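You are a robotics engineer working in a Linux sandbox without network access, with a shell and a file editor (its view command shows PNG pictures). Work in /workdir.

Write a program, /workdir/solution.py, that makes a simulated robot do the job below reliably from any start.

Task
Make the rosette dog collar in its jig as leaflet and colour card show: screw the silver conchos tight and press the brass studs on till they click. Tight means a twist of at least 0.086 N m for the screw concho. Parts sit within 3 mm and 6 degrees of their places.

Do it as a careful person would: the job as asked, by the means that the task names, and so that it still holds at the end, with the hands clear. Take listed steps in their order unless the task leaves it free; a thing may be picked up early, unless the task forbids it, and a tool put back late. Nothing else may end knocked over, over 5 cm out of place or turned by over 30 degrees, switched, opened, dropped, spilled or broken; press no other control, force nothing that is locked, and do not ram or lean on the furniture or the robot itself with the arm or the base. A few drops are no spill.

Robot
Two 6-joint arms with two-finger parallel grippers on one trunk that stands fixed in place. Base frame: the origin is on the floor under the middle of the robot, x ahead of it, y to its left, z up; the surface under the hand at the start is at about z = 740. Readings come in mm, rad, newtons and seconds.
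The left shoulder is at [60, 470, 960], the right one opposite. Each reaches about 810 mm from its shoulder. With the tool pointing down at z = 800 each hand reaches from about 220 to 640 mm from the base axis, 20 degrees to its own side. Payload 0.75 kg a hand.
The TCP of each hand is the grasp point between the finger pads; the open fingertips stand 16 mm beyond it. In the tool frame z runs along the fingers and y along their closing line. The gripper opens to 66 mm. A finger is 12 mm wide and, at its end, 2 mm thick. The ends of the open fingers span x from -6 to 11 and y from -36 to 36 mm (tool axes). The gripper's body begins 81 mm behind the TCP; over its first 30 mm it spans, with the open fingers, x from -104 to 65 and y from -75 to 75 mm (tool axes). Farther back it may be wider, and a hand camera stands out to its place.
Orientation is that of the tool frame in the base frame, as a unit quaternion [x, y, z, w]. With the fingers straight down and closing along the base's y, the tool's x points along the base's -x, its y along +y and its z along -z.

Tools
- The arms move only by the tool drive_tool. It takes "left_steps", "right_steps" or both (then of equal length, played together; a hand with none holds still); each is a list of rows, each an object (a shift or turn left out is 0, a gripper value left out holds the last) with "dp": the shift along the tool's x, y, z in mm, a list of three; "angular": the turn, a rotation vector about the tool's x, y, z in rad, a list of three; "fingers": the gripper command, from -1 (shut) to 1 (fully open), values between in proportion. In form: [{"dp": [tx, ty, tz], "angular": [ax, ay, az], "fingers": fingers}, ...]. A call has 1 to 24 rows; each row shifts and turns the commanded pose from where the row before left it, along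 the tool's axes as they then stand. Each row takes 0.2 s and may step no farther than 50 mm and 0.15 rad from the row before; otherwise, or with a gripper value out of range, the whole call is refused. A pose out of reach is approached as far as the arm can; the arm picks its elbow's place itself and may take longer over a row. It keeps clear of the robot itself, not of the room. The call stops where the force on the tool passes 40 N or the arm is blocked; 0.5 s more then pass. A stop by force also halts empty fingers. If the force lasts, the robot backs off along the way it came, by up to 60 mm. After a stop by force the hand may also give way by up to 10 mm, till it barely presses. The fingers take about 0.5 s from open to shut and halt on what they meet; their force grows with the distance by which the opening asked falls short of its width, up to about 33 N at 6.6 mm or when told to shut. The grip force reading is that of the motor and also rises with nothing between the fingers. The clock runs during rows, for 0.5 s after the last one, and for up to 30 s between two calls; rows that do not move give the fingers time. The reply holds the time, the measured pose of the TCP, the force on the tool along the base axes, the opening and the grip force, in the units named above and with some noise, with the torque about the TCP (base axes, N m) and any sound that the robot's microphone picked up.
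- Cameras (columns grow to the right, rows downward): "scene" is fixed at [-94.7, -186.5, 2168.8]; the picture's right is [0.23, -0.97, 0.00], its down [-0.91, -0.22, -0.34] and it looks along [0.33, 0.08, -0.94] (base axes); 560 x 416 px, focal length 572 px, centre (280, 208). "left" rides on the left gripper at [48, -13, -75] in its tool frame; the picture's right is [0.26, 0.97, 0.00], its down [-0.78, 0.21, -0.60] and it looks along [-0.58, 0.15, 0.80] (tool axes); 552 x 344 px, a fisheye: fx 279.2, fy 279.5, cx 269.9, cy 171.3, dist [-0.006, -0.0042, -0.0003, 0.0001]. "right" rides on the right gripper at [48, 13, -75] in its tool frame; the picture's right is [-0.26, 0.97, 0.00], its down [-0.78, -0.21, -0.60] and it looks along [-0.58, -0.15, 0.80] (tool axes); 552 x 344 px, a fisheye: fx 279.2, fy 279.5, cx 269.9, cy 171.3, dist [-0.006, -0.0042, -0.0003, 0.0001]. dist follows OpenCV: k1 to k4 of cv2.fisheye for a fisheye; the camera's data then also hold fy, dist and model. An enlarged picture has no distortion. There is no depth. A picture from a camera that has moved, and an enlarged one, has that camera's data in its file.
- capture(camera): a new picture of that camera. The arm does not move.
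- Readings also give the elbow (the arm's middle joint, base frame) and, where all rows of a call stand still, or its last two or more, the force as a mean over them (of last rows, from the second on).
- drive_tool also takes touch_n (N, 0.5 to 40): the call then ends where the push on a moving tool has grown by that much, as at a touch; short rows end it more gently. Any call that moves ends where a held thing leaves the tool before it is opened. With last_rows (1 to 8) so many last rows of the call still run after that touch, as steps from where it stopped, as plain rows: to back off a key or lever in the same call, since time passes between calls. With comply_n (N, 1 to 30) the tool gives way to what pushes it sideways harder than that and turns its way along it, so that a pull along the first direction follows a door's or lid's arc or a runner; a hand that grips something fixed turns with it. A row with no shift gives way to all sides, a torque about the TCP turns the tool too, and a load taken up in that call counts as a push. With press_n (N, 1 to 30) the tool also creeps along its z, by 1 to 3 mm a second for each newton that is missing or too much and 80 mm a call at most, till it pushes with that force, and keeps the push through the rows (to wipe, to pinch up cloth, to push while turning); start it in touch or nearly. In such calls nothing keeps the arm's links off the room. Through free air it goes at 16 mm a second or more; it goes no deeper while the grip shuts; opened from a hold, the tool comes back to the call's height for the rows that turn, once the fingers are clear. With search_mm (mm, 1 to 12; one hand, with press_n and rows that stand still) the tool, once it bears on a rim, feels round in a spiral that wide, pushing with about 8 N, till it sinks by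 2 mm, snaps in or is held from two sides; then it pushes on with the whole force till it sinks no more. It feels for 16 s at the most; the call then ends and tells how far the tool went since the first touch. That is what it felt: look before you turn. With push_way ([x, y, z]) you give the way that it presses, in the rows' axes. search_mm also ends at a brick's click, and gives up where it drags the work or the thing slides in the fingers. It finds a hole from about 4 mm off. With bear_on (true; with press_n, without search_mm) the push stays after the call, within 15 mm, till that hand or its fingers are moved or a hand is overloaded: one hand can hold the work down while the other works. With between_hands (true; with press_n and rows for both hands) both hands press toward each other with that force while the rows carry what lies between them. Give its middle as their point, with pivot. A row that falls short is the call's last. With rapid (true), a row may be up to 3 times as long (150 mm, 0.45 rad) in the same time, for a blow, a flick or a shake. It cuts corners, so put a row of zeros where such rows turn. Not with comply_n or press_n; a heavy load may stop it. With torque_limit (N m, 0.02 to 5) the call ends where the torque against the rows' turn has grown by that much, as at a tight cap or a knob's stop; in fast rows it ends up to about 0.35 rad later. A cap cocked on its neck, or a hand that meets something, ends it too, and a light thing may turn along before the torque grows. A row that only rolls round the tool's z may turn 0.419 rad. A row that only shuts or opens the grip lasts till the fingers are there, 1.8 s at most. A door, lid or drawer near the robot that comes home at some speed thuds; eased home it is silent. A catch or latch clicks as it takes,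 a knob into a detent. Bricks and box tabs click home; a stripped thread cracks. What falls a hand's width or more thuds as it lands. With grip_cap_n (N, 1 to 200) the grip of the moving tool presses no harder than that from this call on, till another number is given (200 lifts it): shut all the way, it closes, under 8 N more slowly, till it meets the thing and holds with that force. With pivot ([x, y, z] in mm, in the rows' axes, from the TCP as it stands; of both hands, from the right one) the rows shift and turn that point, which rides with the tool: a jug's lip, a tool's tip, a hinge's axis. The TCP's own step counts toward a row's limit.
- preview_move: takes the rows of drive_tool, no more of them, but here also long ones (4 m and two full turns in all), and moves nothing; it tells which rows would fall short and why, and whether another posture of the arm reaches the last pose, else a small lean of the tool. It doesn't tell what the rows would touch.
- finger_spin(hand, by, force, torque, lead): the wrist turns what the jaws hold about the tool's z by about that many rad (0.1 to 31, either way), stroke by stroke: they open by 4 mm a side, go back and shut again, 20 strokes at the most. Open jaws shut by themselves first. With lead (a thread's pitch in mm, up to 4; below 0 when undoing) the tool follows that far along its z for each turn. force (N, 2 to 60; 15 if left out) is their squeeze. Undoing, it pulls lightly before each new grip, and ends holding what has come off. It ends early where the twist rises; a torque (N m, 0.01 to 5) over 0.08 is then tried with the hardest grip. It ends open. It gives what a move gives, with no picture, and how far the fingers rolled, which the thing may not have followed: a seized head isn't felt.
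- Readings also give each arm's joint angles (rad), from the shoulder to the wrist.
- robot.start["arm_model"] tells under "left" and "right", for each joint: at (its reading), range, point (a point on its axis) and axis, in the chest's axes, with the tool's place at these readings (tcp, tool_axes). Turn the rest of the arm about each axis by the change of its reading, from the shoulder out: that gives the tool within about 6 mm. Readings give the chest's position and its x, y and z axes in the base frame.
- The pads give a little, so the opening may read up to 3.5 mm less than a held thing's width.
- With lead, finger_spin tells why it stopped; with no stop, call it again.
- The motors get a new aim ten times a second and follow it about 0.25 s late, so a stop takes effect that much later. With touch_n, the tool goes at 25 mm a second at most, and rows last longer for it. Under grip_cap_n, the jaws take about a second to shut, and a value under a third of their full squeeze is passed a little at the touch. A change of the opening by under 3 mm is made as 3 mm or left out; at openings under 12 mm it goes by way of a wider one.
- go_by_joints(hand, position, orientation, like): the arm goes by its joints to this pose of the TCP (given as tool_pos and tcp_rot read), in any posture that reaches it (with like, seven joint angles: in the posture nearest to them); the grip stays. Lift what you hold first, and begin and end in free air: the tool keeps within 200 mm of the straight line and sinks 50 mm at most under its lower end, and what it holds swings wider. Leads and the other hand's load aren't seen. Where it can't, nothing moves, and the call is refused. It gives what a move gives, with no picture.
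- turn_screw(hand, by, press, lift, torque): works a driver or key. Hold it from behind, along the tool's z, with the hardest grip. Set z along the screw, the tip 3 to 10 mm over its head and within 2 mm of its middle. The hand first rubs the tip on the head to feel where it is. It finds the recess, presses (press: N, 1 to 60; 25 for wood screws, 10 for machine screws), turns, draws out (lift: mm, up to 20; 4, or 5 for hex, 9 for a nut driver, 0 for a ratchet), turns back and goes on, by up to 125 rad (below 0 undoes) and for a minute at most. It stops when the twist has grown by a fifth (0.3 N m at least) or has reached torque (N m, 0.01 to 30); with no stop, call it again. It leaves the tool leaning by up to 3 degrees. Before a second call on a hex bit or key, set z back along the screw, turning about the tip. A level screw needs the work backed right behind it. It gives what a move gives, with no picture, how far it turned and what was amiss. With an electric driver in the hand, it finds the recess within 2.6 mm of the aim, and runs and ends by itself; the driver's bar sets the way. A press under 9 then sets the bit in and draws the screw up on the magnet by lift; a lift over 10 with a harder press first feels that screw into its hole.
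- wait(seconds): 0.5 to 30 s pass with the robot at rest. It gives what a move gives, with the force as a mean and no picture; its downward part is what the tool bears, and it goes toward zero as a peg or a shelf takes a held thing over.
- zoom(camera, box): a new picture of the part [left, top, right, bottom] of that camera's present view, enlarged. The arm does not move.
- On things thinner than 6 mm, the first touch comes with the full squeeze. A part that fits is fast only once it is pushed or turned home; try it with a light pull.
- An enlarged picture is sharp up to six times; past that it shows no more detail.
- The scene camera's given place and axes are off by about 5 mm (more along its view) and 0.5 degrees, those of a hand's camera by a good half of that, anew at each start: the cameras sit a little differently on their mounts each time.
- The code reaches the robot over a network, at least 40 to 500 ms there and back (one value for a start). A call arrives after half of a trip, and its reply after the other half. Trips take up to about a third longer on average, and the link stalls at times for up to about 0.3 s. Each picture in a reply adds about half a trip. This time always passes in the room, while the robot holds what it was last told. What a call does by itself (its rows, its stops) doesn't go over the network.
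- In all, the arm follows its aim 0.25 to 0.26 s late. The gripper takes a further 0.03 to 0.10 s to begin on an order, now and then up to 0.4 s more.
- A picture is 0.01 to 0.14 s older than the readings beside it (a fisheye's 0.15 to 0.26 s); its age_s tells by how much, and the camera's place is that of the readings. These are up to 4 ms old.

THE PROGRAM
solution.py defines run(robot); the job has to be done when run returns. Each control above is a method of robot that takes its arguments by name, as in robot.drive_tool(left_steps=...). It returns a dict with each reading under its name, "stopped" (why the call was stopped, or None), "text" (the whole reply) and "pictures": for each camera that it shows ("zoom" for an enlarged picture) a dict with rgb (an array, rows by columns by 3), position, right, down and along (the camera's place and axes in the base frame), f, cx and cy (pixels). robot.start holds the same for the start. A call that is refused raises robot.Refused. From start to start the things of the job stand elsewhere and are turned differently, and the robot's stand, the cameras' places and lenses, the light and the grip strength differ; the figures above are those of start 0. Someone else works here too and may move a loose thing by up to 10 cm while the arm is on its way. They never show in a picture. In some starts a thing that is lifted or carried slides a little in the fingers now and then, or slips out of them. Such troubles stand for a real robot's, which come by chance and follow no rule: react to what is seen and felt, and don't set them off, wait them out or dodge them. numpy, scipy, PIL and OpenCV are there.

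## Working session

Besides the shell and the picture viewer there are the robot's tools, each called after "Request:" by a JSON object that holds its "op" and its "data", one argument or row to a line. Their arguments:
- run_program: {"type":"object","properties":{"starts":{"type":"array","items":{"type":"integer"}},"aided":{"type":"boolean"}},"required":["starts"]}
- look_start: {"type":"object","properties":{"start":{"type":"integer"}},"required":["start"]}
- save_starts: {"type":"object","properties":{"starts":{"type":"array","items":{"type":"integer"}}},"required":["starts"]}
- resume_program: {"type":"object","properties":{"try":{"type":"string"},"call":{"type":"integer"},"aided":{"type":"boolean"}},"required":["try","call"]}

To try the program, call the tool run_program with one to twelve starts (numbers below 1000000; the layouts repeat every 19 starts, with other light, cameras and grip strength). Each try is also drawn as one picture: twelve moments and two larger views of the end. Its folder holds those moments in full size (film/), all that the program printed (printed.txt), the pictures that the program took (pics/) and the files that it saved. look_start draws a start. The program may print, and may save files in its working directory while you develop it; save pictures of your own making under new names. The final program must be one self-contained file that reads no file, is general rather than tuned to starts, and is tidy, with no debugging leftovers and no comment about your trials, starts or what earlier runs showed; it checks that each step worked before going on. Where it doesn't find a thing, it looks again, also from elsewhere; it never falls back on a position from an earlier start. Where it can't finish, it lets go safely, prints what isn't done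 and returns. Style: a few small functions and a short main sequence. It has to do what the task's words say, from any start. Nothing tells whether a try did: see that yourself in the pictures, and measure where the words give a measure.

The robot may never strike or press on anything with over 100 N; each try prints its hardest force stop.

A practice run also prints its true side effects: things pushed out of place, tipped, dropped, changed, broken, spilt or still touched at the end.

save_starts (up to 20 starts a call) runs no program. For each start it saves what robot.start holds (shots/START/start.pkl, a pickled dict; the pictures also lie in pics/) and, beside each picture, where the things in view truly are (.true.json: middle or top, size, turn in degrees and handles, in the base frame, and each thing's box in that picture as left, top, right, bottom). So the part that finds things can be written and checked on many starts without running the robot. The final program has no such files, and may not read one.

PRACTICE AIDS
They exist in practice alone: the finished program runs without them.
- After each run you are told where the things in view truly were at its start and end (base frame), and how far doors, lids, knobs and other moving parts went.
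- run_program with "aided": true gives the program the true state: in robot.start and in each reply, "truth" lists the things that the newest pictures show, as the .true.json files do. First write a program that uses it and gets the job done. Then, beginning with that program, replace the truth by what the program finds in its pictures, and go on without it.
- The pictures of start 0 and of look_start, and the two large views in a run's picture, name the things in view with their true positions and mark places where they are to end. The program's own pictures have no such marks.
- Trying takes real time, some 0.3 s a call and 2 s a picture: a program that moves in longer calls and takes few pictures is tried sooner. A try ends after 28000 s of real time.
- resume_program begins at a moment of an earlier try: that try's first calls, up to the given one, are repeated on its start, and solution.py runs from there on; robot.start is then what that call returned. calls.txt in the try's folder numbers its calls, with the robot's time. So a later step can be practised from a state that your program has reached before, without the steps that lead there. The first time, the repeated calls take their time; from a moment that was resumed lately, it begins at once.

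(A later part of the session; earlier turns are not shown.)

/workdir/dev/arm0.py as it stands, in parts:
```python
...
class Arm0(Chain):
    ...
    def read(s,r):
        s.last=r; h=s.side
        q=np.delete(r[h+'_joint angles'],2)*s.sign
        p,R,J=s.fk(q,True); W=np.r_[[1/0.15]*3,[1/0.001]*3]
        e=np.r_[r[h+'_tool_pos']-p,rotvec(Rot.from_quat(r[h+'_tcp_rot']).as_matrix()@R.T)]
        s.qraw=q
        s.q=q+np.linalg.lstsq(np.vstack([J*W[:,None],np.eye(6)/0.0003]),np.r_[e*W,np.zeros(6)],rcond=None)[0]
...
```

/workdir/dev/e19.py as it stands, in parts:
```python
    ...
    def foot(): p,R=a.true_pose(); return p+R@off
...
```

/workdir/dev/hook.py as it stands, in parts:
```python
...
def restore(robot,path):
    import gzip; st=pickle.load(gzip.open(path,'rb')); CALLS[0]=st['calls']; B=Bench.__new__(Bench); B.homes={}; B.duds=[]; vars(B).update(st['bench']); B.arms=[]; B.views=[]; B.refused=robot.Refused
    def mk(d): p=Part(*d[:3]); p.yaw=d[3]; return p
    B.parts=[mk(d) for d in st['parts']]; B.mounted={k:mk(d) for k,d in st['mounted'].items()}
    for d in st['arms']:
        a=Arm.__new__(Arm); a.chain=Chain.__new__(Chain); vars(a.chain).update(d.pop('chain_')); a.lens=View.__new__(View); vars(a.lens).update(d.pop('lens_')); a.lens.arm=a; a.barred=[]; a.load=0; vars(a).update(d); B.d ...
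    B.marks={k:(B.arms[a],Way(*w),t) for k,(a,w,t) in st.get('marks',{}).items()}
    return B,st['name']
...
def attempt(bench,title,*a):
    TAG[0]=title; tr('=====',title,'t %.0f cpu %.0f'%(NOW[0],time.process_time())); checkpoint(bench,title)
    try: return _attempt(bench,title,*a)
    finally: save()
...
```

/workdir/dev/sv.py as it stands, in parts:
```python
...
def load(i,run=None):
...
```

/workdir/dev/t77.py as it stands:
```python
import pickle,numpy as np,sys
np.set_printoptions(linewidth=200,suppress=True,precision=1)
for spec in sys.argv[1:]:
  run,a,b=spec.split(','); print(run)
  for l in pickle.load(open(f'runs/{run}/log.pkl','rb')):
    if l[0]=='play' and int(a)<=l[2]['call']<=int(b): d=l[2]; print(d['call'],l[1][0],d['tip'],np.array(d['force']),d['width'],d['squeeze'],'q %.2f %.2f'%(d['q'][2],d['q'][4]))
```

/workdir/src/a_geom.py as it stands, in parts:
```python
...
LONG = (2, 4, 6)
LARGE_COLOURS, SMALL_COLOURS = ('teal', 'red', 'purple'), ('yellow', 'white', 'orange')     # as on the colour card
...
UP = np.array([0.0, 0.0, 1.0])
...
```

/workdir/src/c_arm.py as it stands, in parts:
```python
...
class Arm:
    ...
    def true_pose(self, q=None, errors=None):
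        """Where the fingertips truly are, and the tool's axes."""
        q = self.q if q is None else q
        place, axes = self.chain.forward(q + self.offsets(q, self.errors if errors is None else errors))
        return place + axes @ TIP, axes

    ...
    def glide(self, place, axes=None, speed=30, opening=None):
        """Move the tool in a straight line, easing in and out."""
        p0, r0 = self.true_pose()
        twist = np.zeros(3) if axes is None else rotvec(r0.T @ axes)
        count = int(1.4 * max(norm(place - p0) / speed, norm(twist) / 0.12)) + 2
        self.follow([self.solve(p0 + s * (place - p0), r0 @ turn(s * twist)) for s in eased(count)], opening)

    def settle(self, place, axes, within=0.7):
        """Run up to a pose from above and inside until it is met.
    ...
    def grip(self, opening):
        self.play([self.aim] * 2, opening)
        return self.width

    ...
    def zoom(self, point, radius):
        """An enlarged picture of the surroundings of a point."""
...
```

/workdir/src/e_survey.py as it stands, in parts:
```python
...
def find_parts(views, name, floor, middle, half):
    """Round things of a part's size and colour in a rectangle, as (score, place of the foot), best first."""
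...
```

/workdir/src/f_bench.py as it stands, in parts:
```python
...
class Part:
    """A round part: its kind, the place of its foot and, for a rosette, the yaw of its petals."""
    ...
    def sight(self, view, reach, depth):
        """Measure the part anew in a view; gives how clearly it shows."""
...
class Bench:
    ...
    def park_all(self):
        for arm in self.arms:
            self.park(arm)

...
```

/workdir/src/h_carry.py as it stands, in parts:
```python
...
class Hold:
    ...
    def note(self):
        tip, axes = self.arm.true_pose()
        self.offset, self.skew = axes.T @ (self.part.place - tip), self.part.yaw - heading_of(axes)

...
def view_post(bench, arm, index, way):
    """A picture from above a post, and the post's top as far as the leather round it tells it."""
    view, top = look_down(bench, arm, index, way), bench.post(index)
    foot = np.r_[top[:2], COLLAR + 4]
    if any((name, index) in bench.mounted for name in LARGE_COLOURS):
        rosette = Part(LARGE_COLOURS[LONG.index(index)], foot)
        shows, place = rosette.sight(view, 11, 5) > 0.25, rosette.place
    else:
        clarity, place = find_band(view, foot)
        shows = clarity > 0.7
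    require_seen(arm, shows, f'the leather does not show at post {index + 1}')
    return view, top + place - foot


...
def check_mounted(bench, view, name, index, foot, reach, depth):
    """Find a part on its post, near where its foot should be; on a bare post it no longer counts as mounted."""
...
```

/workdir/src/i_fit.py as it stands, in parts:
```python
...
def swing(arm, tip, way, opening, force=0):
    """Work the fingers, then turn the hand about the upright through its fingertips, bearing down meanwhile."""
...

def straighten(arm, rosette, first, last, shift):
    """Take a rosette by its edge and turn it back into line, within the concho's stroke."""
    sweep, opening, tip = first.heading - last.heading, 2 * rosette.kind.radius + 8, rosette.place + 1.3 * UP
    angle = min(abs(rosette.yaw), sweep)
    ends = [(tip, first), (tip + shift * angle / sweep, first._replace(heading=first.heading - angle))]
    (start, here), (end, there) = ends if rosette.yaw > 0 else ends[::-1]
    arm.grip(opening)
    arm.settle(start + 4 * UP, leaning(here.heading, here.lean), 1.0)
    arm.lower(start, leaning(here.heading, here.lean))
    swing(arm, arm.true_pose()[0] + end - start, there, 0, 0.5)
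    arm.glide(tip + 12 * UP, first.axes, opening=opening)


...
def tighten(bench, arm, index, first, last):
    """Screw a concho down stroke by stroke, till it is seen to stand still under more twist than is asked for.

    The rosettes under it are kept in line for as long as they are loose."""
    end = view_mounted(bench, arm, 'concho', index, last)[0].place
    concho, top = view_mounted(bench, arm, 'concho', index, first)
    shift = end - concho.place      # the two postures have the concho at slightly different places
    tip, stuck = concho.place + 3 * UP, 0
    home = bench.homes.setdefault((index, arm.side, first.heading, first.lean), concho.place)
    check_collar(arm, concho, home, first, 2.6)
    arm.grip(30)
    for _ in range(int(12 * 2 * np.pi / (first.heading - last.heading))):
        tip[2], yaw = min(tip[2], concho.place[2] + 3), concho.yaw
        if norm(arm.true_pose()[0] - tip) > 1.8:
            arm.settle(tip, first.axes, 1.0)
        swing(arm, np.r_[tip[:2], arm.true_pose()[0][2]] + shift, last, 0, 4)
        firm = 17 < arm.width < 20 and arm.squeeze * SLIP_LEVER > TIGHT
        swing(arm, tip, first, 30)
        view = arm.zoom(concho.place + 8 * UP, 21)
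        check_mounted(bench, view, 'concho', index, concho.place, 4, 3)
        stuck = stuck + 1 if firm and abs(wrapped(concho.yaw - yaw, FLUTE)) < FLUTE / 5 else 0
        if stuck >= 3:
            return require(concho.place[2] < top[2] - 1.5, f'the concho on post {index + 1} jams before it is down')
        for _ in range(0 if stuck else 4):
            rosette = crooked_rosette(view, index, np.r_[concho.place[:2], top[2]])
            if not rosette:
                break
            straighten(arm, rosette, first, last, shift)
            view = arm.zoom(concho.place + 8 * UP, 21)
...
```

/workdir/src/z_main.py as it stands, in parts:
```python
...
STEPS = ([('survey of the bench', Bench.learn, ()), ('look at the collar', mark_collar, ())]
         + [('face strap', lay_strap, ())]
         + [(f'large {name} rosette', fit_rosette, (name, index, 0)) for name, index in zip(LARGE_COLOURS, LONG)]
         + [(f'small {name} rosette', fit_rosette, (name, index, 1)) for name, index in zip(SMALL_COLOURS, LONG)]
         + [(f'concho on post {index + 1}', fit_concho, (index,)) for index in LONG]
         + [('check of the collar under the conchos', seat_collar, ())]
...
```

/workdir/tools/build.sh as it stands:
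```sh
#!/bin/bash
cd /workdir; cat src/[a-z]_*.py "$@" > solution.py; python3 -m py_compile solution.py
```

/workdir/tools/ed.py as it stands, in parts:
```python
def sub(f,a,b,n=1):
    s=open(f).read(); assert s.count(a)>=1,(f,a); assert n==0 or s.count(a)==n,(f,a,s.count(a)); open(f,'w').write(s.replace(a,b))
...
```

```bash
cd /workdir; cat dev/e31.py; cat tools/ed.py; python3 - <<'EOF'
exec(open('tools/ed.py').read())
sub(H,"""        rosette = Part(LARGE_COLOURS[LONG.index(index)], foot)
        shows, place = rosette.sight(view, 11, 5) > 0.25, rosette.place
""","""        rosette = Part(LARGE_COLOURS[LONG.index(index)], foot)
        clarity = rosette.sight(view, 11, 5)
        if clarity < 0.33:      # the collar may have jumped out of its groove
            for _, place in find_parts([arm.look()], rosette.name, foot[2], foot[:2], (70, 70))[:1]:
                view, rosette = arm.zoom(place + 13 * UP, 26), Part(rosette.name, place)
                clarity = rosette.sight(view, 4, 7)
        shows, place = clarity > 0.25, rosette.place
""")
sub(I,"""    sweep, opening, tip = first.heading - last.heading, 2 * rosette.kind.radius + 8, rosette.place + 1.3 * UP
""","""    sweep, width, tip = first.heading - last.heading, 2 * rosette.kind.radius, rosette.place + 0.6 * UP
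""")
sub(I,"""    arm.grip(opening)
    arm.settle(start + 4""","""    arm.grip(width + 8)
    arm.settle(start + 4""")
sub(I,"""there, 0, 0.5)
    arm.glide(tip + 12 * UP, first.axes, opening=opening)""","""there, width - 2, 0.5)
    arm.glide(tip + 12 * UP, first.axes, opening=width + 8)""")
sub(I,"Take a rosette by its edge and","Take a rosette lightly by its edge and")
sub(I,"""    The rosettes under it are kept in line for as long as they are loose.\"\"\"
""","""    Each stroke begins where the concho is and ends where it belongs, so that the collar keeps its place.
    The rosettes under it are kept in line for as long as they are loose.\"\"\"
    def look():
        view = arm.zoom(concho.place + 8 * UP, 21)
        check_mounted(bench, view, 'concho', index, concho.place, 4, 3)
        return view

""")
sub(I,"""        tip[2], yaw = min(tip[2], concho.place[2] + 3), concho.yaw
""","""        tip, yaw = np.r_[concho.place[:2], min(tip[2], concho.place[2] + 3)], concho.yaw
""")
sub(I,"swing(arm, np.r_[tip[:2], arm.true_pose()[0][2]] + shift, last, 0, 4)","swing(arm, np.r_[home[:2], arm.true_pose()[0][2]] + shift, last, 0, 4)")
sub(I,"""        view = arm.zoom(concho.place + 8 * UP, 21)
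        check_mounted(bench, view, 'concho', index, concho.place, 4, 3)
        stuck =""","""        view = look()
        stuck =""")
sub(I,"""            straighten(arm, rosette, first, last, shift)
            view = arm.zoom(concho.place + 8 * UP, 21)
""","""            straighten(arm, rosette, first, last, shift)
            view = look()
""")
EOF
sed -n '/^def tighten/,/^def fit_concho/p' src/i_fit.py; ls runs/062_start132/*.pkl runs/062_start136/*.pkl | xargs -n1 basename | tr '\n' ' '; grep -n "=====" runs/062_start132/trace.txt runs/062_start136/trace.txt | grep concho
```

```text
def main(robot): resume(robot,STATE,ONLY)
def sub(f,a,b,n=1):
    s=open(f).read(); assert s.count(a)>=1,(f,a); assert n==0 or s.count(a)==n,(f,a,s.count(a)); open(f,'w').write(s.replace(a,b))
def between(f,a,b,new):
    s=open(f).read(); i=s.index(a); j=s.index(b,i) if b else len(s); open(f,'w').write(s[:i]+new+s[j:])
A,B,C,D,E,F,G,H,I,Z=['/workdir/src/'+n+'.py' for n in 'a_geom b_view c_arm d_plan e_survey f_bench g_strap h_carry i_fit z_main'.split()]; K='/workdir/dev/hook.py'
def tighten(bench, arm, index, first, last):
    """Screw a concho down stroke by stroke, till it is seen to stand still under more twist than is asked for.

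    Each stroke begins where the concho is and ends where it belongs, so that the collar keeps its place.
    The rosettes under it are kept in line for as long as they are loose."""
    def look():
        view = arm.zoom(concho.place + 8 * UP, 21)
        check_mounted(bench, view, 'concho', index, concho.place, 4, 3)
        return view

    end = view_mounted(bench, arm, 'concho', index, last)[0].place
    concho, top = view_mounted(bench, arm, 'concho', index, first)
    shift = end - concho.place      # the two postures have the concho at slightly different places
    tip, stuck = concho.place + 3 * UP, 0
    home = bench.homes.setdefault((index, arm.side, first.heading, first.lean), concho.place)
    check_collar(arm, concho, home, first, 2.6)
    arm.grip(30)
    for _ in range(int(12 * 2 * np.pi / (first.heading - last.heading))):
        tip, yaw = np.r_[concho.place[:2], min(tip[2], concho.place[2] + 3)], concho.yaw
        if norm(arm.true_pose()[0] - tip) > 1.8:
            arm.settle(tip, first.axes, 1.0)
        swing(arm, np.r_[home[:2], arm.true_pose()[0][2]] + shift, last, 0, 4)
        firm = 17 < arm.width < 20 and arm.squeeze * SLIP_LEVER > TIGHT
        swing(arm, tip, first, 30)
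        view = look()
        stuck = stuck + 1 if firm and abs(wrapped(concho.yaw - yaw, FLUTE)) < FLUTE / 5 else 0
        if stuck >= 3:
            return require(concho.place[2] < top[2] - 1.5, f'the concho on post {index + 1} jams before it is down')
        for _ in range(0 if stuck else 4):
            rosette = crooked_rosette(view, index, np.r_[concho.place[:2], top[2]])
            if not rosette:
                break
            straighten(arm, rosette, first, last, shift)
            view = look()
    raise Trouble(f'the concho on post {index + 1} does not get tight')


def fit_concho(bench, index):
log.pkl state0.pkl state101.pkl state134.pkl state163.pkl state205.pkl state238.pkl state276.pkl state316.pkl state513.pkl state53.pkl state64.pkl log.pkl state0.pkl state102.pkl state1118.pkl state139.pkl state177.pkl state237.pkl state275.pkl state309.pkl state406.pkl state54.pkl state65.pkl state671.pkl runs/062_start132/trace.txt:113:#316 ===== concho on post 3 t 657 cpu 84
runs/062_start136/trace.txt:132:#406 ===== concho on post 3 t 959 cpu 99
runs/062_start136/trace.txt:434:#671 ===== concho on post 5 t 1536 cpu 199
```

```bash
cd /workdir; for r in 132 136; do grep -B1 "COLLAR" runs/062_start$r/trace.txt | cut -c1-120 | tail -8; done; awk '$1>=472 && $1<=479' runs/062_start132/calls.txt | cut -c1-100;  awk '$1>=1055 && $1<=1059' runs/062_start136/calls.txt | cut -c1-100; head -3 runs/062_start132/calls.txt | cut -c1-100
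```

```text
#365 sight concho zoom [481.73 103.9  774.19] d [-0.02 -0.   -0.  ] yaw 16.9 c 0.95
#365 COLLAR off by [0. 0. 0.] 2.6
#449 sight concho zoom [532.27  52.83 773.98] d [-0.    0.    0.18] yaw 5.6 c 0.94
#449 COLLAR off by [0. 0. 0.] 2.6
--
#724 sight concho zoom [534.57 -32.57 771.69] d [ 0.01 -0.   -0.  ] yaw 5.6 c 0.74
#724 COLLAR off by [0. 0. 0.] 2.6
472 976.4 s zoom
473 980.5 s drive_tool
474 983.0 s drive_tool
475 983.1 s zoom
476 985.4 s drive_tool
477 986.6 s drive_tool
478 990.6 s drive_tool
479 991.9 s drive_tool
1055 2368.0 s drive_tool
1056 2370.4 s drive_tool
1057 2371.7 s drive_tool
1058 2373.1 s drive_tool
1059 2377.6 s drive_tool
1 5.7 s drive_tool
2 9.9 s drive_tool
3 15.4 s drive_tool
```

```bash
cd /workdir; cat > dev/e33.py <<'EOF'

class Homes(dict):
    def setdefault(s,k,v): return s.fixed[k[0]] if k[0] in s.fixed else dict.setdefault(s,k,v)
def main(robot):
    near=abs(robot.start['t']-986)<60
    run,state,call,index,home,only=('132',316,477,2,[481.73,103.9,774.19],4) if near else ('136',671,1058,4,[534.57,-32.57,771.69],3)
    B,name=restore(robot,f'/workdir/runs/062_start{run}/state{state}.pkl'); CALLS[0]=call
    L=pickle.load(open(f'/workdir/runs/062_start{run}/log.pkl','rb'))
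    for a in B.arms:
        d=[l[2] for l in L if l[0]=='play' and l[1]==a.side and l[2]['call']<=call][-1]; a.aim,a.drift=d['aim'],d['bias']; a.note(robot.start)
    B.mounted['concho',index]=Part('concho',np.array(home)); B.homes=Homes(); B.homes.fixed={index:np.array(home)}
    left=STEPS[[s[0] for s in STEPS].index(name):][:only]
    while left and attempt(B,*left[0]): left.pop(0)
    B.park_all()
EOF
tools/build.sh dev/hook.py dev/e33.py
```

```text
(no output)
```

Request:
{"op": "resume_program", "data": {
  "try": "062_start132",
  "call": 477
}}

```text
start 132: the program crashed; ended at 987 s after 0 calls; force stops 0; side effects: none; picture: runs/063_start132/film.png
truly, at the start (base frame, mm): face strap middle [404.0, 11.0, 756.0], turned -90.0 degrees; large leather rosette middle [364.0, 305.0, 760.0], turned -86.0 degrees; large leather rosette middle [369.0, 247.0, 760.0], turned -86.0 degrees; large leather rosette middle [360.0, 362.0, 760.0], turned -86.0 degrees; small leather rosette middle [309.0, 242.0, 760.0], turned -86.0 degrees; small leather rosette middle [300.0, 358.0, 760.0], turned -86.0 degrees; small leather rosette middle [305.0, 300.0, 760.0], turned -86.0 degrees; screw concho middle [381.0, -236.0, 745.0], turned -52.0 degrees; screw concho middle [336.0, -245.0, 745.0], turned -141.0 degrees; screw concho middle [493.0, -286.0, 745.0], turned -99.0 degrees; brass stud middle [288.0, 89.0, 746.0], turned -147.0 degrees; brass stud middle [346.0, -177.0, 746.0], turned -144.0 degrees; brass stud middle [360.0, 24.0, 746.0], turned -78.0 degrees; brass stud middle [306.0, -57.0, 746.0], turned -13.0 degrees; brass stud middle [320.0, 115.0, 746.0], turned -179.0 degrees; brass stud middle [296.0, -101.0, 746.0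], turned 22.0 degrees
truly, at the end (base frame, mm): face strap middle [501.0, 20.0, 761.0], turned -92.0 degrees; large leather rosette middle [504.0, 105.0, 765.0], turned -120.0 degrees; large leather rosette middle [501.0, 20.0, 765.0], turned -151.0 degrees; large leather rosette middle [497.0, -65.0, 765.0], turned 147.0 degrees; small leather rosette middle [504.0, 105.0, 770.0], turned -121.0 degrees; small leather rosette middle [501.0, 21.0, 770.0], turned -179.0 degrees; small leather rosette middle [497.0, -65.0, 770.0], turned 147.0 degrees; screw concho middle [505.0, 105.0, 780.0], turned -103.0 degrees; screw concho middle [336.0, -245.0, 745.0], turned -141.0 degrees; screw concho middle [493.0, -286.0, 745.0], turned -99.0 degrees; brass stud middle [288.0, 89.0, 746.0], turned -147.0 degrees; brass stud middle [346.0, -177.0, 746.0], turned -144.0 degrees; brass stud middle [360.0, 24.0, 746.0], turned -78.0 degrees; brass stud middle [306.0, -57.0, 746.0], turned -13.0 degrees; brass stud middle [320.0, 115.0, 746.0], turned -179.0 degrees; brass stud middle [296.0, -101.0, 746.0], turned 22.0 degrees
#477 t 0 cpu 1
Traceback (most recent call last):
  File "solution.py", line 1793, in run
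    try: globals().get('main',_run)(robot)
         ~~~~~~~~~~~~~~~~~~~~~~~~~~^^^^^^^
  File "solution.py", line 1807, in main
    while left and attempt(B,*left[0]): left.pop(0)
                   ~~~~~~~^^^^^^^^^^^^
  File "solution.py", line 1783, in attempt
    TAG[0]=title; tr('=====',title,'t %.0f cpu %.0f'%(NOW[0],time.process_time())); checkpoint(bench,title)
                                                                                    ~~~~~~~~~~^^^^^^^^^^^^^
  File "solution.py", line 1772, in checkpoint
    import gzip; pickle.dump(st,gzip.open(f'state{CALLS[0]}.pkl','wb',1))
                 ~~~~~~~~~~~^^^^^^^^^^^^^^^^^^^^^^^^^^^^^^^^^^^^^^^^^^^^^
_pickle.PicklingError: Can't pickle <class '<run_path>.Homes'>: import of module '<run_path>' failed
```

```bash
cd /workdir; echo "def checkpoint(*a): pass" >> dev/e33.py; tools/build.sh dev/hook.py dev/e33.py
```

```text
(no output)
```

Request:
{"op": "resume_program", "data": {
  "try": "062_start132",
  "call": 477
}}

```text
start 132: the program ran to its end; ended at 2887 s after 927 calls; force stops 0; side effects: none; picture: runs/064_start132/film.png
truly, at the start (base frame, mm): face strap middle [404.0, 11.0, 756.0], turned -90.0 degrees; large leather rosette middle [364.0, 305.0, 760.0], turned -86.0 degrees; large leather rosette middle [369.0, 247.0, 760.0], turned -86.0 degrees; large leather rosette middle [360.0, 362.0, 760.0], turned -86.0 degrees; small leather rosette middle [309.0, 242.0, 760.0], turned -86.0 degrees; small leather rosette middle [300.0, 358.0, 760.0], turned -86.0 degrees; small leather rosette middle [305.0, 300.0, 760.0], turned -86.0 degrees; screw concho middle [381.0, -236.0, 745.0], turned -52.0 degrees; screw concho middle [336.0, -245.0, 745.0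], turned -141.0 degrees; screw concho middle [493.0, -286.0, 745.0], turned -99.0 degrees; brass stud middle [288.0, 89.0, 746.0], turned -147.0 degrees; brass stud middle [346.0, -177.0, 746.0], turned -144.0 degrees; brass stud middle [360.0, 24.0, 746.0], turned -78.0 degrees; brass stud middle [306.0, -57.0, 746.0], turned -13.0 degrees; brass stud middle [320.0, 115.0, 746.0], turned -179.0 degrees; brass stud middle [296.0, -101.0, 746.0], turned 22.0 degrees
truly, at the end (base frame, mm): face strap middle [488.0, 20.0, 760.0], turned -91.0 degrees; large leather rosette middle [489.0, 105.0, 764.0], turned -120.0 degrees; large leather rosette middle [488.0, 20.0, 764.0], turned -148.0 degrees; large leather rosette middle [487.0, -64.0, 764.0], turned 147.0 degrees; small leather rosette middle [489.0, 105.0, 768.0], turned -119.0 degrees; small leather rosette middle [488.0, 19.0, 768.0], turned -179.0 degrees; small leather rosette middle [486.0, -65.0, 768.0], turned 148.0 degrees; screw concho middle [488.0, 105.0, 776.0], turned 22.0 degrees; screw concho middle [486.0, -65.0, 776.0], turned -114.0 degrees; screw concho middle [487.0, 20.0, 776.0], turned -71.0 degrees; brass stud middle [346.0, -177.0, 746.0], turned -144.0 degrees; brass stud middle [360.0, 24.0, 746.0], turned -78.0 degrees; brass stud middle [306.0, -57.0, 746.0], turned -13.0 degrees; brass stud middle [296.0, -101.0, 746.0], turned 22.0 degrees; door lever middle [714.0, 661.0, 1021.0], turned to -0.0 degrees (shut 0.0, open 40.0); letter h slug middle [452.0, -630.0, 751.0], turned -90.0 degrees
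truly, parts that move: door lever turns from 0 (shut) to 40 (open) degrees: -0 at the start, -0 to -0 on the way, -0 at the end; light switch rocker turns from -7 (shut) to 7 (open) degrees: 7 at the start, 7 to 7 on the way, 7 at the end
#491 concho on post 3: the collar had shifted in the jig
#642 concho on post 3: stopped in row 9 (left hand): the held thing left the tool; the commanded pose is now the measured one
#659 concho on post 3: the collar had shifted in the jig
#680 concho on post 3: stopped in row 9 (left hand): the held thing left the tool; the commanded pose is now the measured one
#696 concho on post 3: the collar had shifted in the jig
#1053 concho on post 7: the concho part is not where it was
#1391 check of the collar under the conchos: the collar had shifted in the jig
#1404 t 2886 cpu 333
```

```bash
cd /workdir; awk -F'[# ]' '$2>=477 && $2<=505' runs/064_start132/trace.txt | cut -c1-130; echo ...; awk -F'[# ]' '$2>=636 && $2<=705' runs/064_start132/trace.txt | grep -v petals| cut -c1-130; echo ...;  awk -F'[# ]' '$2>=1378' runs/064_start132/trace.txt | cut -c1-130; python3 dev/t77.py 064_start132,630,643 064_start132,670,681 | cut -c1-120
```

```text
#477 ===== concho on post 3 t 0 cpu 0
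#480 sight teal zoom [487.06 110.75 752.28] d [ 8.88  7.51 -7.72] yaw 10.0 c 0.27
#482 sight teal zoom [495.79 104.49 761.09] d [2.61 2.49 1.09] yaw 0.0 c 0.60
#482 level 2 left h 0 l 35 [17.61  1.24  1.09]
#482 sight concho zoom [496.16 104.83 774.04] d [0.38 0.34 2.05] yaw 9.4 c 0.97
#482 sight concho zoom [496.16 104.83 774.04] d [-0. -0.  0.] yaw 9.4 c 0.94
#485 sight teal zoom [487.04 110.3  755.11] d [ 8.86  7.06 -4.89] yaw 15.0 c 0.27
#487 sight teal zoom [495.61 104.4  761.11] d [2.43 2.4  1.11] yaw 0.0 c 0.61
#487 level 2 left h 33 l 35 [17.43  1.15  1.11]
#487 sight concho zoom [496.12 104.78 772.74] d [0.52 0.38 0.72] yaw 9.4 c 0.98
#487 sight concho zoom [495.91 104.78 773.91] d [-0.21  0.    1.17] yaw 9.4 c 0.97
#487 COLLAR off by [14.18  0.88 -0.28] 2.6
#490 settle left 2 calls [ 1.09 -0.4  -0.05] 0.3 deg q2 1.10
#491 *** concho on post 3: the collar had shifted in the jig
#496 sight teal zoom [481.77 102.74 759.68] d [ 3.59 -0.51 -0.32] yaw 0.0 c 0.57
#496 level 2 left h -3 l 35 [ 3.59 -0.51 -0.32]
#496 sight concho zoom [480.01 103.66 772.76] d [-1.77  0.92  2.18] yaw 9.4 c 0.97
#496 sight concho zoom [479.99 103.66 772.76] d [-0.02  0.    0.  ] yaw 9.4 c 0.96
#500 sight teal zoom [481.55 102.43 759.4 ] d [ 3.37 -0.82 -0.6 ] yaw 0.0 c 0.57
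#500 level 2 left h 30 l 35 [ 3.37 -0.82 -0.6 ]
#500 sight concho zoom [479.74 103.4  772.37] d [-1.81  0.97  2.07] yaw 9.4 c 0.97
#500 sight concho zoom [479.74 103.4  772.37] d [-0. -0.  0.] yaw 9.4 c 0.96
#500 COLLAR off by [-1.99 -0.5  -1.82] 2.6
#503 settle left 2 calls [ 0.15 -0.4  -1.2 ] 0.2 deg q2 1.21
...
#638 sight concho zoom [483.48 103.75 770.62] d [ 0.06 -0.63  0.18] yaw 3.7 c 0.94
#638 sight concho zoom [483.48 103.75 770.62] d [ 0. -0. -0.] yaw 3.7 c 0.94
#641 sight concho zoom [484.11 103.67 770.67] d [ 0.63 -0.08  0.05] yaw 1.9 c 0.95
#641 sight concho zoom [484.11 103.67 770.67] d [-0. -0.  0.] yaw 1.9 c 0.95
#642 !! stopped in row 9 (left hand): the held thing left the tool; the commanded pose is now the measured one []
#642 *** concho on post 3: stopped in row 9 (left hand): the held thing left the tool; the commanded pose is now the measured one
#647 sight teal zoom [484.98  96.75 752.2 ] d [ 6.81 -6.49 -7.8 ] yaw 15.0 c 0.25
#649 sight teal zoom [494.1  103.94 761.26] d [2.17 4.45 1.26] yaw 0.0 c 0.56
#649 level 2 left h 0 l 35 [15.92  0.7   1.26]
#649 sight concho zoom [492.95 104.51 771.83] d [-1.15  0.57 -0.33] yaw 1.9 c 0.92
#649 sight concho zoom [492.95 104.5  771.83] d [ 0.   -0.01 -0.  ] yaw 1.9 c 0.92
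#652 sight teal zoom [493.75 103.16 759.53] d [15.57 -0.08 -0.47] yaw 25.0 c 0.25
#654 sight teal zoom [494.03 103.56 761.14] d [2.1  2.81 1.14] yaw 0.0 c 0.63
#654 level 2 left h 33 l 35 [15.85  0.31  1.14]
#654 sight concho zoom [492.83 104.22 771.7 ] d [-1.2   0.66 -0.34] yaw 1.9 c 0.93
#654 sight concho zoom [492.84 104.22 771.7 ] d [ 0.01 -0.    0.  ] yaw 1.9 c 0.92
#654 COLLAR off by [11.11  0.32 -2.49] 2.6
#658 settle left 3 calls [0.51 0.41 0.72] 0.3 deg q2 1.12
#659 *** concho on post 3: the collar had shifted in the jig
#664 sight teal zoom [483.09 103.35 759.72] d [ 4.91  0.1  -0.28] yaw 0.0 c 0.63
#664 level 2 left h 0 l 35 [ 4.91  0.1  -0.28]
#664 sight concho zoom [482.26 104.   770.46] d [-0.82  0.66 -0.17] yaw 1.9 c 0.97
#664 sight concho zoom [482.26 104.   770.46] d [-0. -0.  0.] yaw 1.9 c 0.97
#668 sight teal zoom [483.09 103.08 759.73] d [ 4.91 -0.17 -0.27] yaw 0.0 c 0.63
#668 level 2 left h 33 l 35 [ 4.91 -0.17 -0.27]
#668 sight concho zoom [482.24 103.76 770.29] d [-0.84  0.68 -0.35] yaw 1.9 c 0.98
#668 sight concho zoom [482.25 103.76 770.29] d [0.01 0.   0.  ] yaw 1.9 c 0.97
#668 COLLAR off by [ 0.52 -0.14 -3.9 ] 2.6
#673 settle left 4 calls [-0.06  0.28  0.31] 0.1 deg q2 1.17
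#676 sight concho zoom [482.84 104.42 770.41] d [0.59 0.66 0.13] yaw 1.9 c 0.91
#676 sight concho zoom [482.84 104.42 770.41] d [-0. -0.  0.] yaw 1.9 c 0.91
#679 sight concho zoom [482.34 104.56 770.46] d [-0.51  0.14  0.05] yaw 0.0 c 0.94
#679 sight concho zoom [482.33 104.56 770.46] d [-0.  0.  0.] yaw 0.0 c 0.94
#680 !! stopped in row 9 (left hand): the held thing left the tool; the commanded pose is now the measured one []
#680 *** concho on post 3: stopped in row 9 (left hand): the held thing left the tool; the commanded pose is now the measured one
#685 sight teal zoom [490.93  92.61 754.2 ] d [ 12.76 -10.64  -5.8 ] yaw 15.0 c 0.23
#687 sight teal zoom [496.08 103.01 761.51] d [2.9  2.26 1.51] yaw 0.0 c 0.59
#687 level 2 left h 0 l 35 [17.9  -0.24  1.51]
#687 sight concho zoom [495.   103.61 771.82] d [-1.09  0.6  -0.59] yaw 20.6 c 0.93
#687 sight concho zoom [494.96 103.61 772.13] d [-0.04  0.    0.32] yaw 20.6 c 0.93
#690 sight teal zoom [488.77 105.1  757.44] d [10.59  1.85 -2.56] yaw 0.0 c 0.21
#692 sight teal zoom [495.9  102.68 761.47] d [2.72 1.94 1.47] yaw 0.0 c 0.60
#692 level 2 left h 33 l 35 [17.72 -0.56  1.47]
#692 sight concho zoom [494.7 103.3 772.2] d [-1.2   0.62 -0.16] yaw 20.6 c 0.94
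#692 sight concho zoom [494.7 103.3 772.2] d [-0. -0.  0.] yaw 20.6 c 0.94
#692 COLLAR off by [12.97 -0.6  -1.99] 2.6
#695 settle left 2 calls [0.23 0.63 0.58] 0.3 deg q2 1.11
#696 *** concho on post 3: the collar had shifted in the jig
#701 sight teal zoom [482.4  104.52 759.52] d [ 4.23  1.28 -0.48] yaw 0.0 c 0.63
#701 level 2 left h -9 l 35 [ 4.23  1.28 -0.48]
#701 sight concho zoom [481.67 105.11 769.82] d [-0.73  0.59 -0.6 ] yaw 0.0 c 0.97
#701 sight concho zoom [481.67 105.11 770.14] d [-0.01 -0.    0.32] yaw 0.0 c 0.97
#704 sight teal zoom [481.99 103.87 759.61] d [ 3.81  0.62 -0.39] yaw 0.0 c 0.62
#704 level 2 left h 24 l 35 [ 3.81  0.62 -0.39]
#704 sight concho zoom [481.24 104.52 769.91] d [-0.75  0.65 -0.6 ] yaw 0.0 c 0.96
#704 sight concho zoom [481.21 104.52 770.41] d [-0.03 -0.    0.5 ] yaw 0.0 c 0.95
#704 COLLAR off by [-0.52  0.62 -3.78] 2.6
...
#1380 sight concho zoom [479.64 -65.26 772.58] d [-1.64 -0.03 -0.06] yaw 20.6 c 0.94
#1380 sight concho zoom [479.64 -65.26 772.58] d [-0. -0.  0.] yaw 20.6 c 0.94
#1380 ===== check of the collar under the conchos t 2816 cpu 326
#1387 sight teal zoom [484.63 103.96 759.9 ] d [ 6.45  0.71 -0.1 ] yaw 0.0 c 0.62
#1387 level 2 left h 21 l 35 [ 6.45  0.71 -0.1 ]
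#1387 sight concho zoom [483.23 104.42 770.45] d [-1.4   0.46 -0.35] yaw 20.6 c 0.96
#1387 sight concho zoom [483.23 104.42 770.45] d [-0. -0.  0.] yaw 20.6 c 0.95
#1387 COLLAR off by [ 4.97  0.21 -2.95] 1.7
#1390 settle left 2 calls [-0.28  0.91  1.35] 0.2 deg q2 1.33
#1391 *** check of the collar under the conchos: the collar had shifted in the jig
#1396 sight teal zoom [480.8  104.04 759.43] d [ 2.62  0.79 -0.57] yaw 0.0 c 0.62
#1396 level 2 left h 21 l 35 [ 2.62  0.79 -0.57]
#1396 sight concho zoom [479.5  104.53 769.73] d [-1.3   0.49 -0.6 ] yaw 0.0 c 0.95
#1396 sight concho zoom [479.51 104.52 770.05] d [ 0.01 -0.    0.32] yaw 0.0 c 0.94
#1396 COLLAR off by [ 1.25  0.31 -3.35] 1.7
#1402 sight purple zoom [478.96 -62.45 762.75] d [0.78 4.31 2.75] yaw 25.0 c 0.52
#1402 level 6 right h -9 l 35 [0.78 4.31 2.75]
#1402 sight concho zoom [477.97 -62.96 772.51] d [-0.98 -0.51 -1.14] yaw 0.0 c 0.93
#1402 sight concho zoom [477.96 -62.96 772.51] d [-0.02  0.   -0.  ] yaw 0.0 c 0.92
#1402 COLLAR off by [-0.68  0.26 -0.89] 1.7
#1404 *** t 2886 cpu 333
064_start132
630 l [483.1 104.9 774. ] [ 7.  -8.8 -7.2] 18.0 26.0 q 1.58 0.54
631 l [484.2 104.6 773.5] [-6.8  9.2  2.5] 30.0 0.0 q 1.20 1.04
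633 l [482.  105.2 773.4] [  7.2 -11.2  -6.6] 17.9 25.7 q 1.58 0.53
634 l [484.1 104.3 773.6] [-9.7 12.6  3.3] 29.9 0.1 q 1.21 1.03
636 l [482.6 104.7 773.4] [  8.2 -10.   -5.9] 17.8 26.1 q 1.58 0.53
637 l [483.4 103.5 772.9] [-9.  13.2  2.6] 29.8 0.0 q 1.20 1.03
639 l [482.3 104.4 772.8] [  7.9 -10.3  -8.9] 17.8 26.3 q 1.58 0.54
640 l [482.8 103.9 773.9] [-7.9  9.7  2.4] 29.8 0.1 q 1.20 1.03
642 l [483.5 104.4 776.1] [ 1.4 -0.6  0.8] 0.0 20.8 q 1.58 0.54
643 l [482.3 104.4 775.5] [-3.4  5.4  0.2] 24.0 0.1 q 1.58 0.54
064_start132
670 l [482.2 102.9 770.9] [-9.3 12.5  3.8] 30.0 0.0 q 1.15 1.08
671 l [481.8 102.8 771.1] [-9.4 11.8  3. ] 30.0 0.0 q 1.16 1.08
672 l [484.3 102.5 772.2] [-9.5 12.3  3.1] 30.0 0.0 q 1.15 1.08
673 l [482.2 104.  773.6] [-8.8 10.6  2.8] 30.0 0.0 q 1.17 1.07
674 l [481.  105.  773.6] [  8.  -11.8  -7. ] 17.9 26.4 q 1.56 0.58
675 l [481.6 104.8 773.1] [-6.7 11.1  3.1] 29.9 0.1 q 1.17 1.08
677 l [481.9 105.2 772.9] [  7.9 -10.9  -6.2] 17.9 26.1 q 1.56 0.58
678 l [482.  103.5 774.3] [-9.4 12.9  3.6] 29.9 0.0 q 1.16 1.08
680 l [481.3 102.6 775.1] [-1.2  0.7 -0.4] 0.0 20.8 q 1.55 0.58
681 l [481.1 104.4 775.1] [-2.5  1.7  0.7] 24.0 0.0 q 1.55 0.59
```

View /workdir/runs/064_start132/film.png

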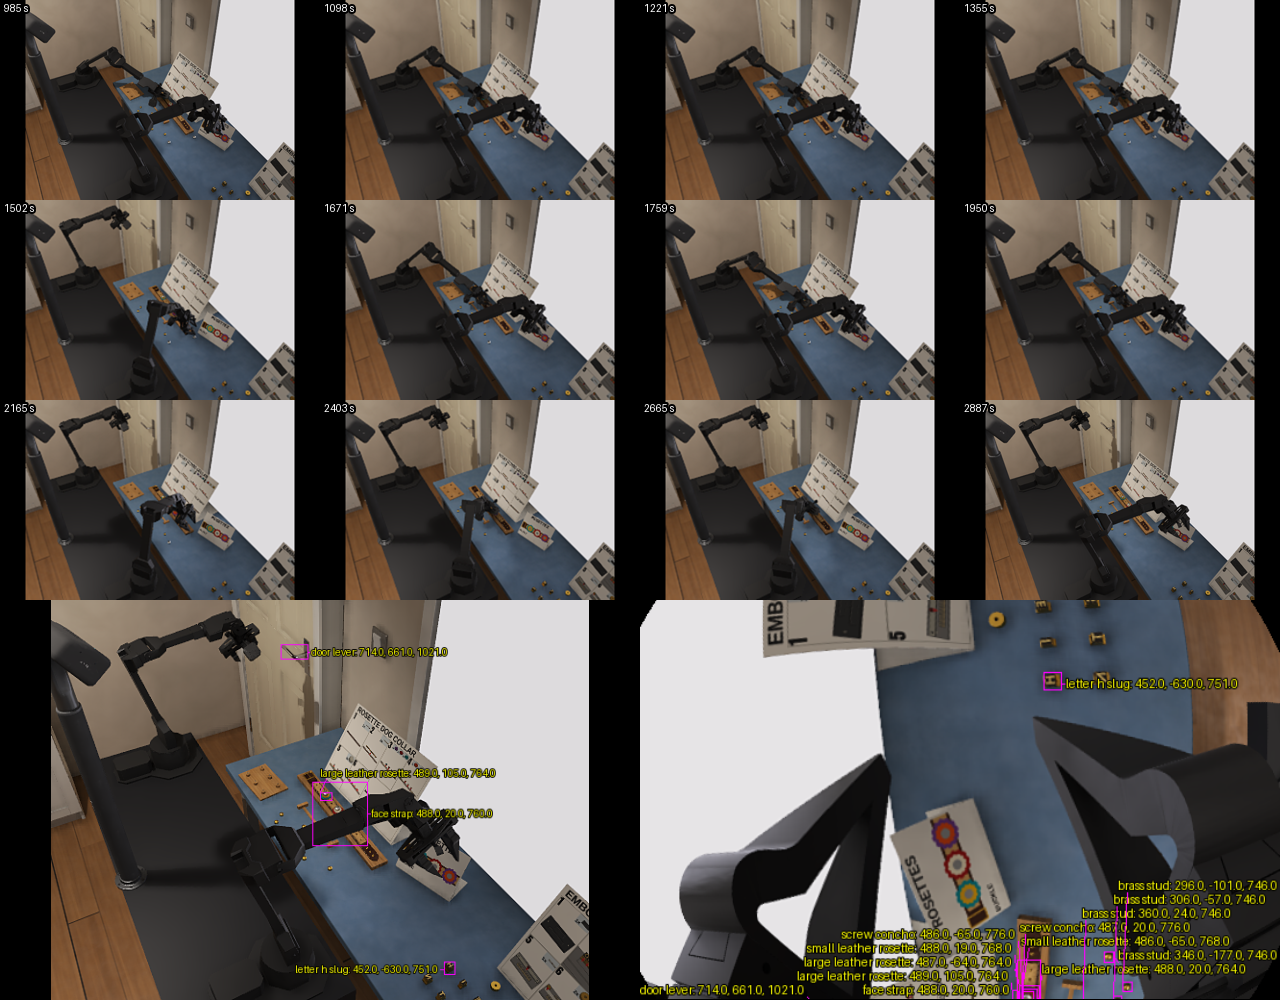

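```bash
cd /workdir; cp -r src bak/src_065
tools/build.sh dev/hook.py; python3 tools/lint.py | grep -v "unused local"; cat dev/score.py 2>/dev/null | head -5; ls dev | tr '\n' ' '
```

```text
unused globals {'fit_rosette', 'fit_concho', 'fit_stud'}
lines 1685 long 0
_s.py arm0.py cs.py e1.py e10.py e11.py e12.py e13.py e14.py e15.py e16.py e17.py e18.py e19.py e2.py e20.py e21.py e22.py e23.py e24.py e3.py e30.py e31.py e32.py e33.py e34.py e35.py e36.py e4.py e5.py e6.py e7.py e8.py e9.py fake.py fit0.py hook.py k1.py kin.py lib0.py load.py ov.py pl.py sv.py t1.py t2.py t20.py t21.py t22.py t23.py t24.py t25.py t26.py t27.py t28.py t3.py t30.py t31.py t32.py t33.py t34.py t35.py t36.py t37.py t38.py t39.py t4.py t40.py t41.py t42.py t43.py t44.py t45.py t46.py t47.py t48.py t49.py t5.py t50.py t51.py t52.py t53.py t54.py t55.py t56.py t57.py t58.py t59.py t6.py t60.py t61.py t62.py t63.py t64.py t65.py t66.py t67.py t68.py t69.py t7.py t70.py t71.py t72.py t73.py t74.py t75.py t76.py t77.py t78.py t79.py t8.py t9.py v1.py x1.py 
```

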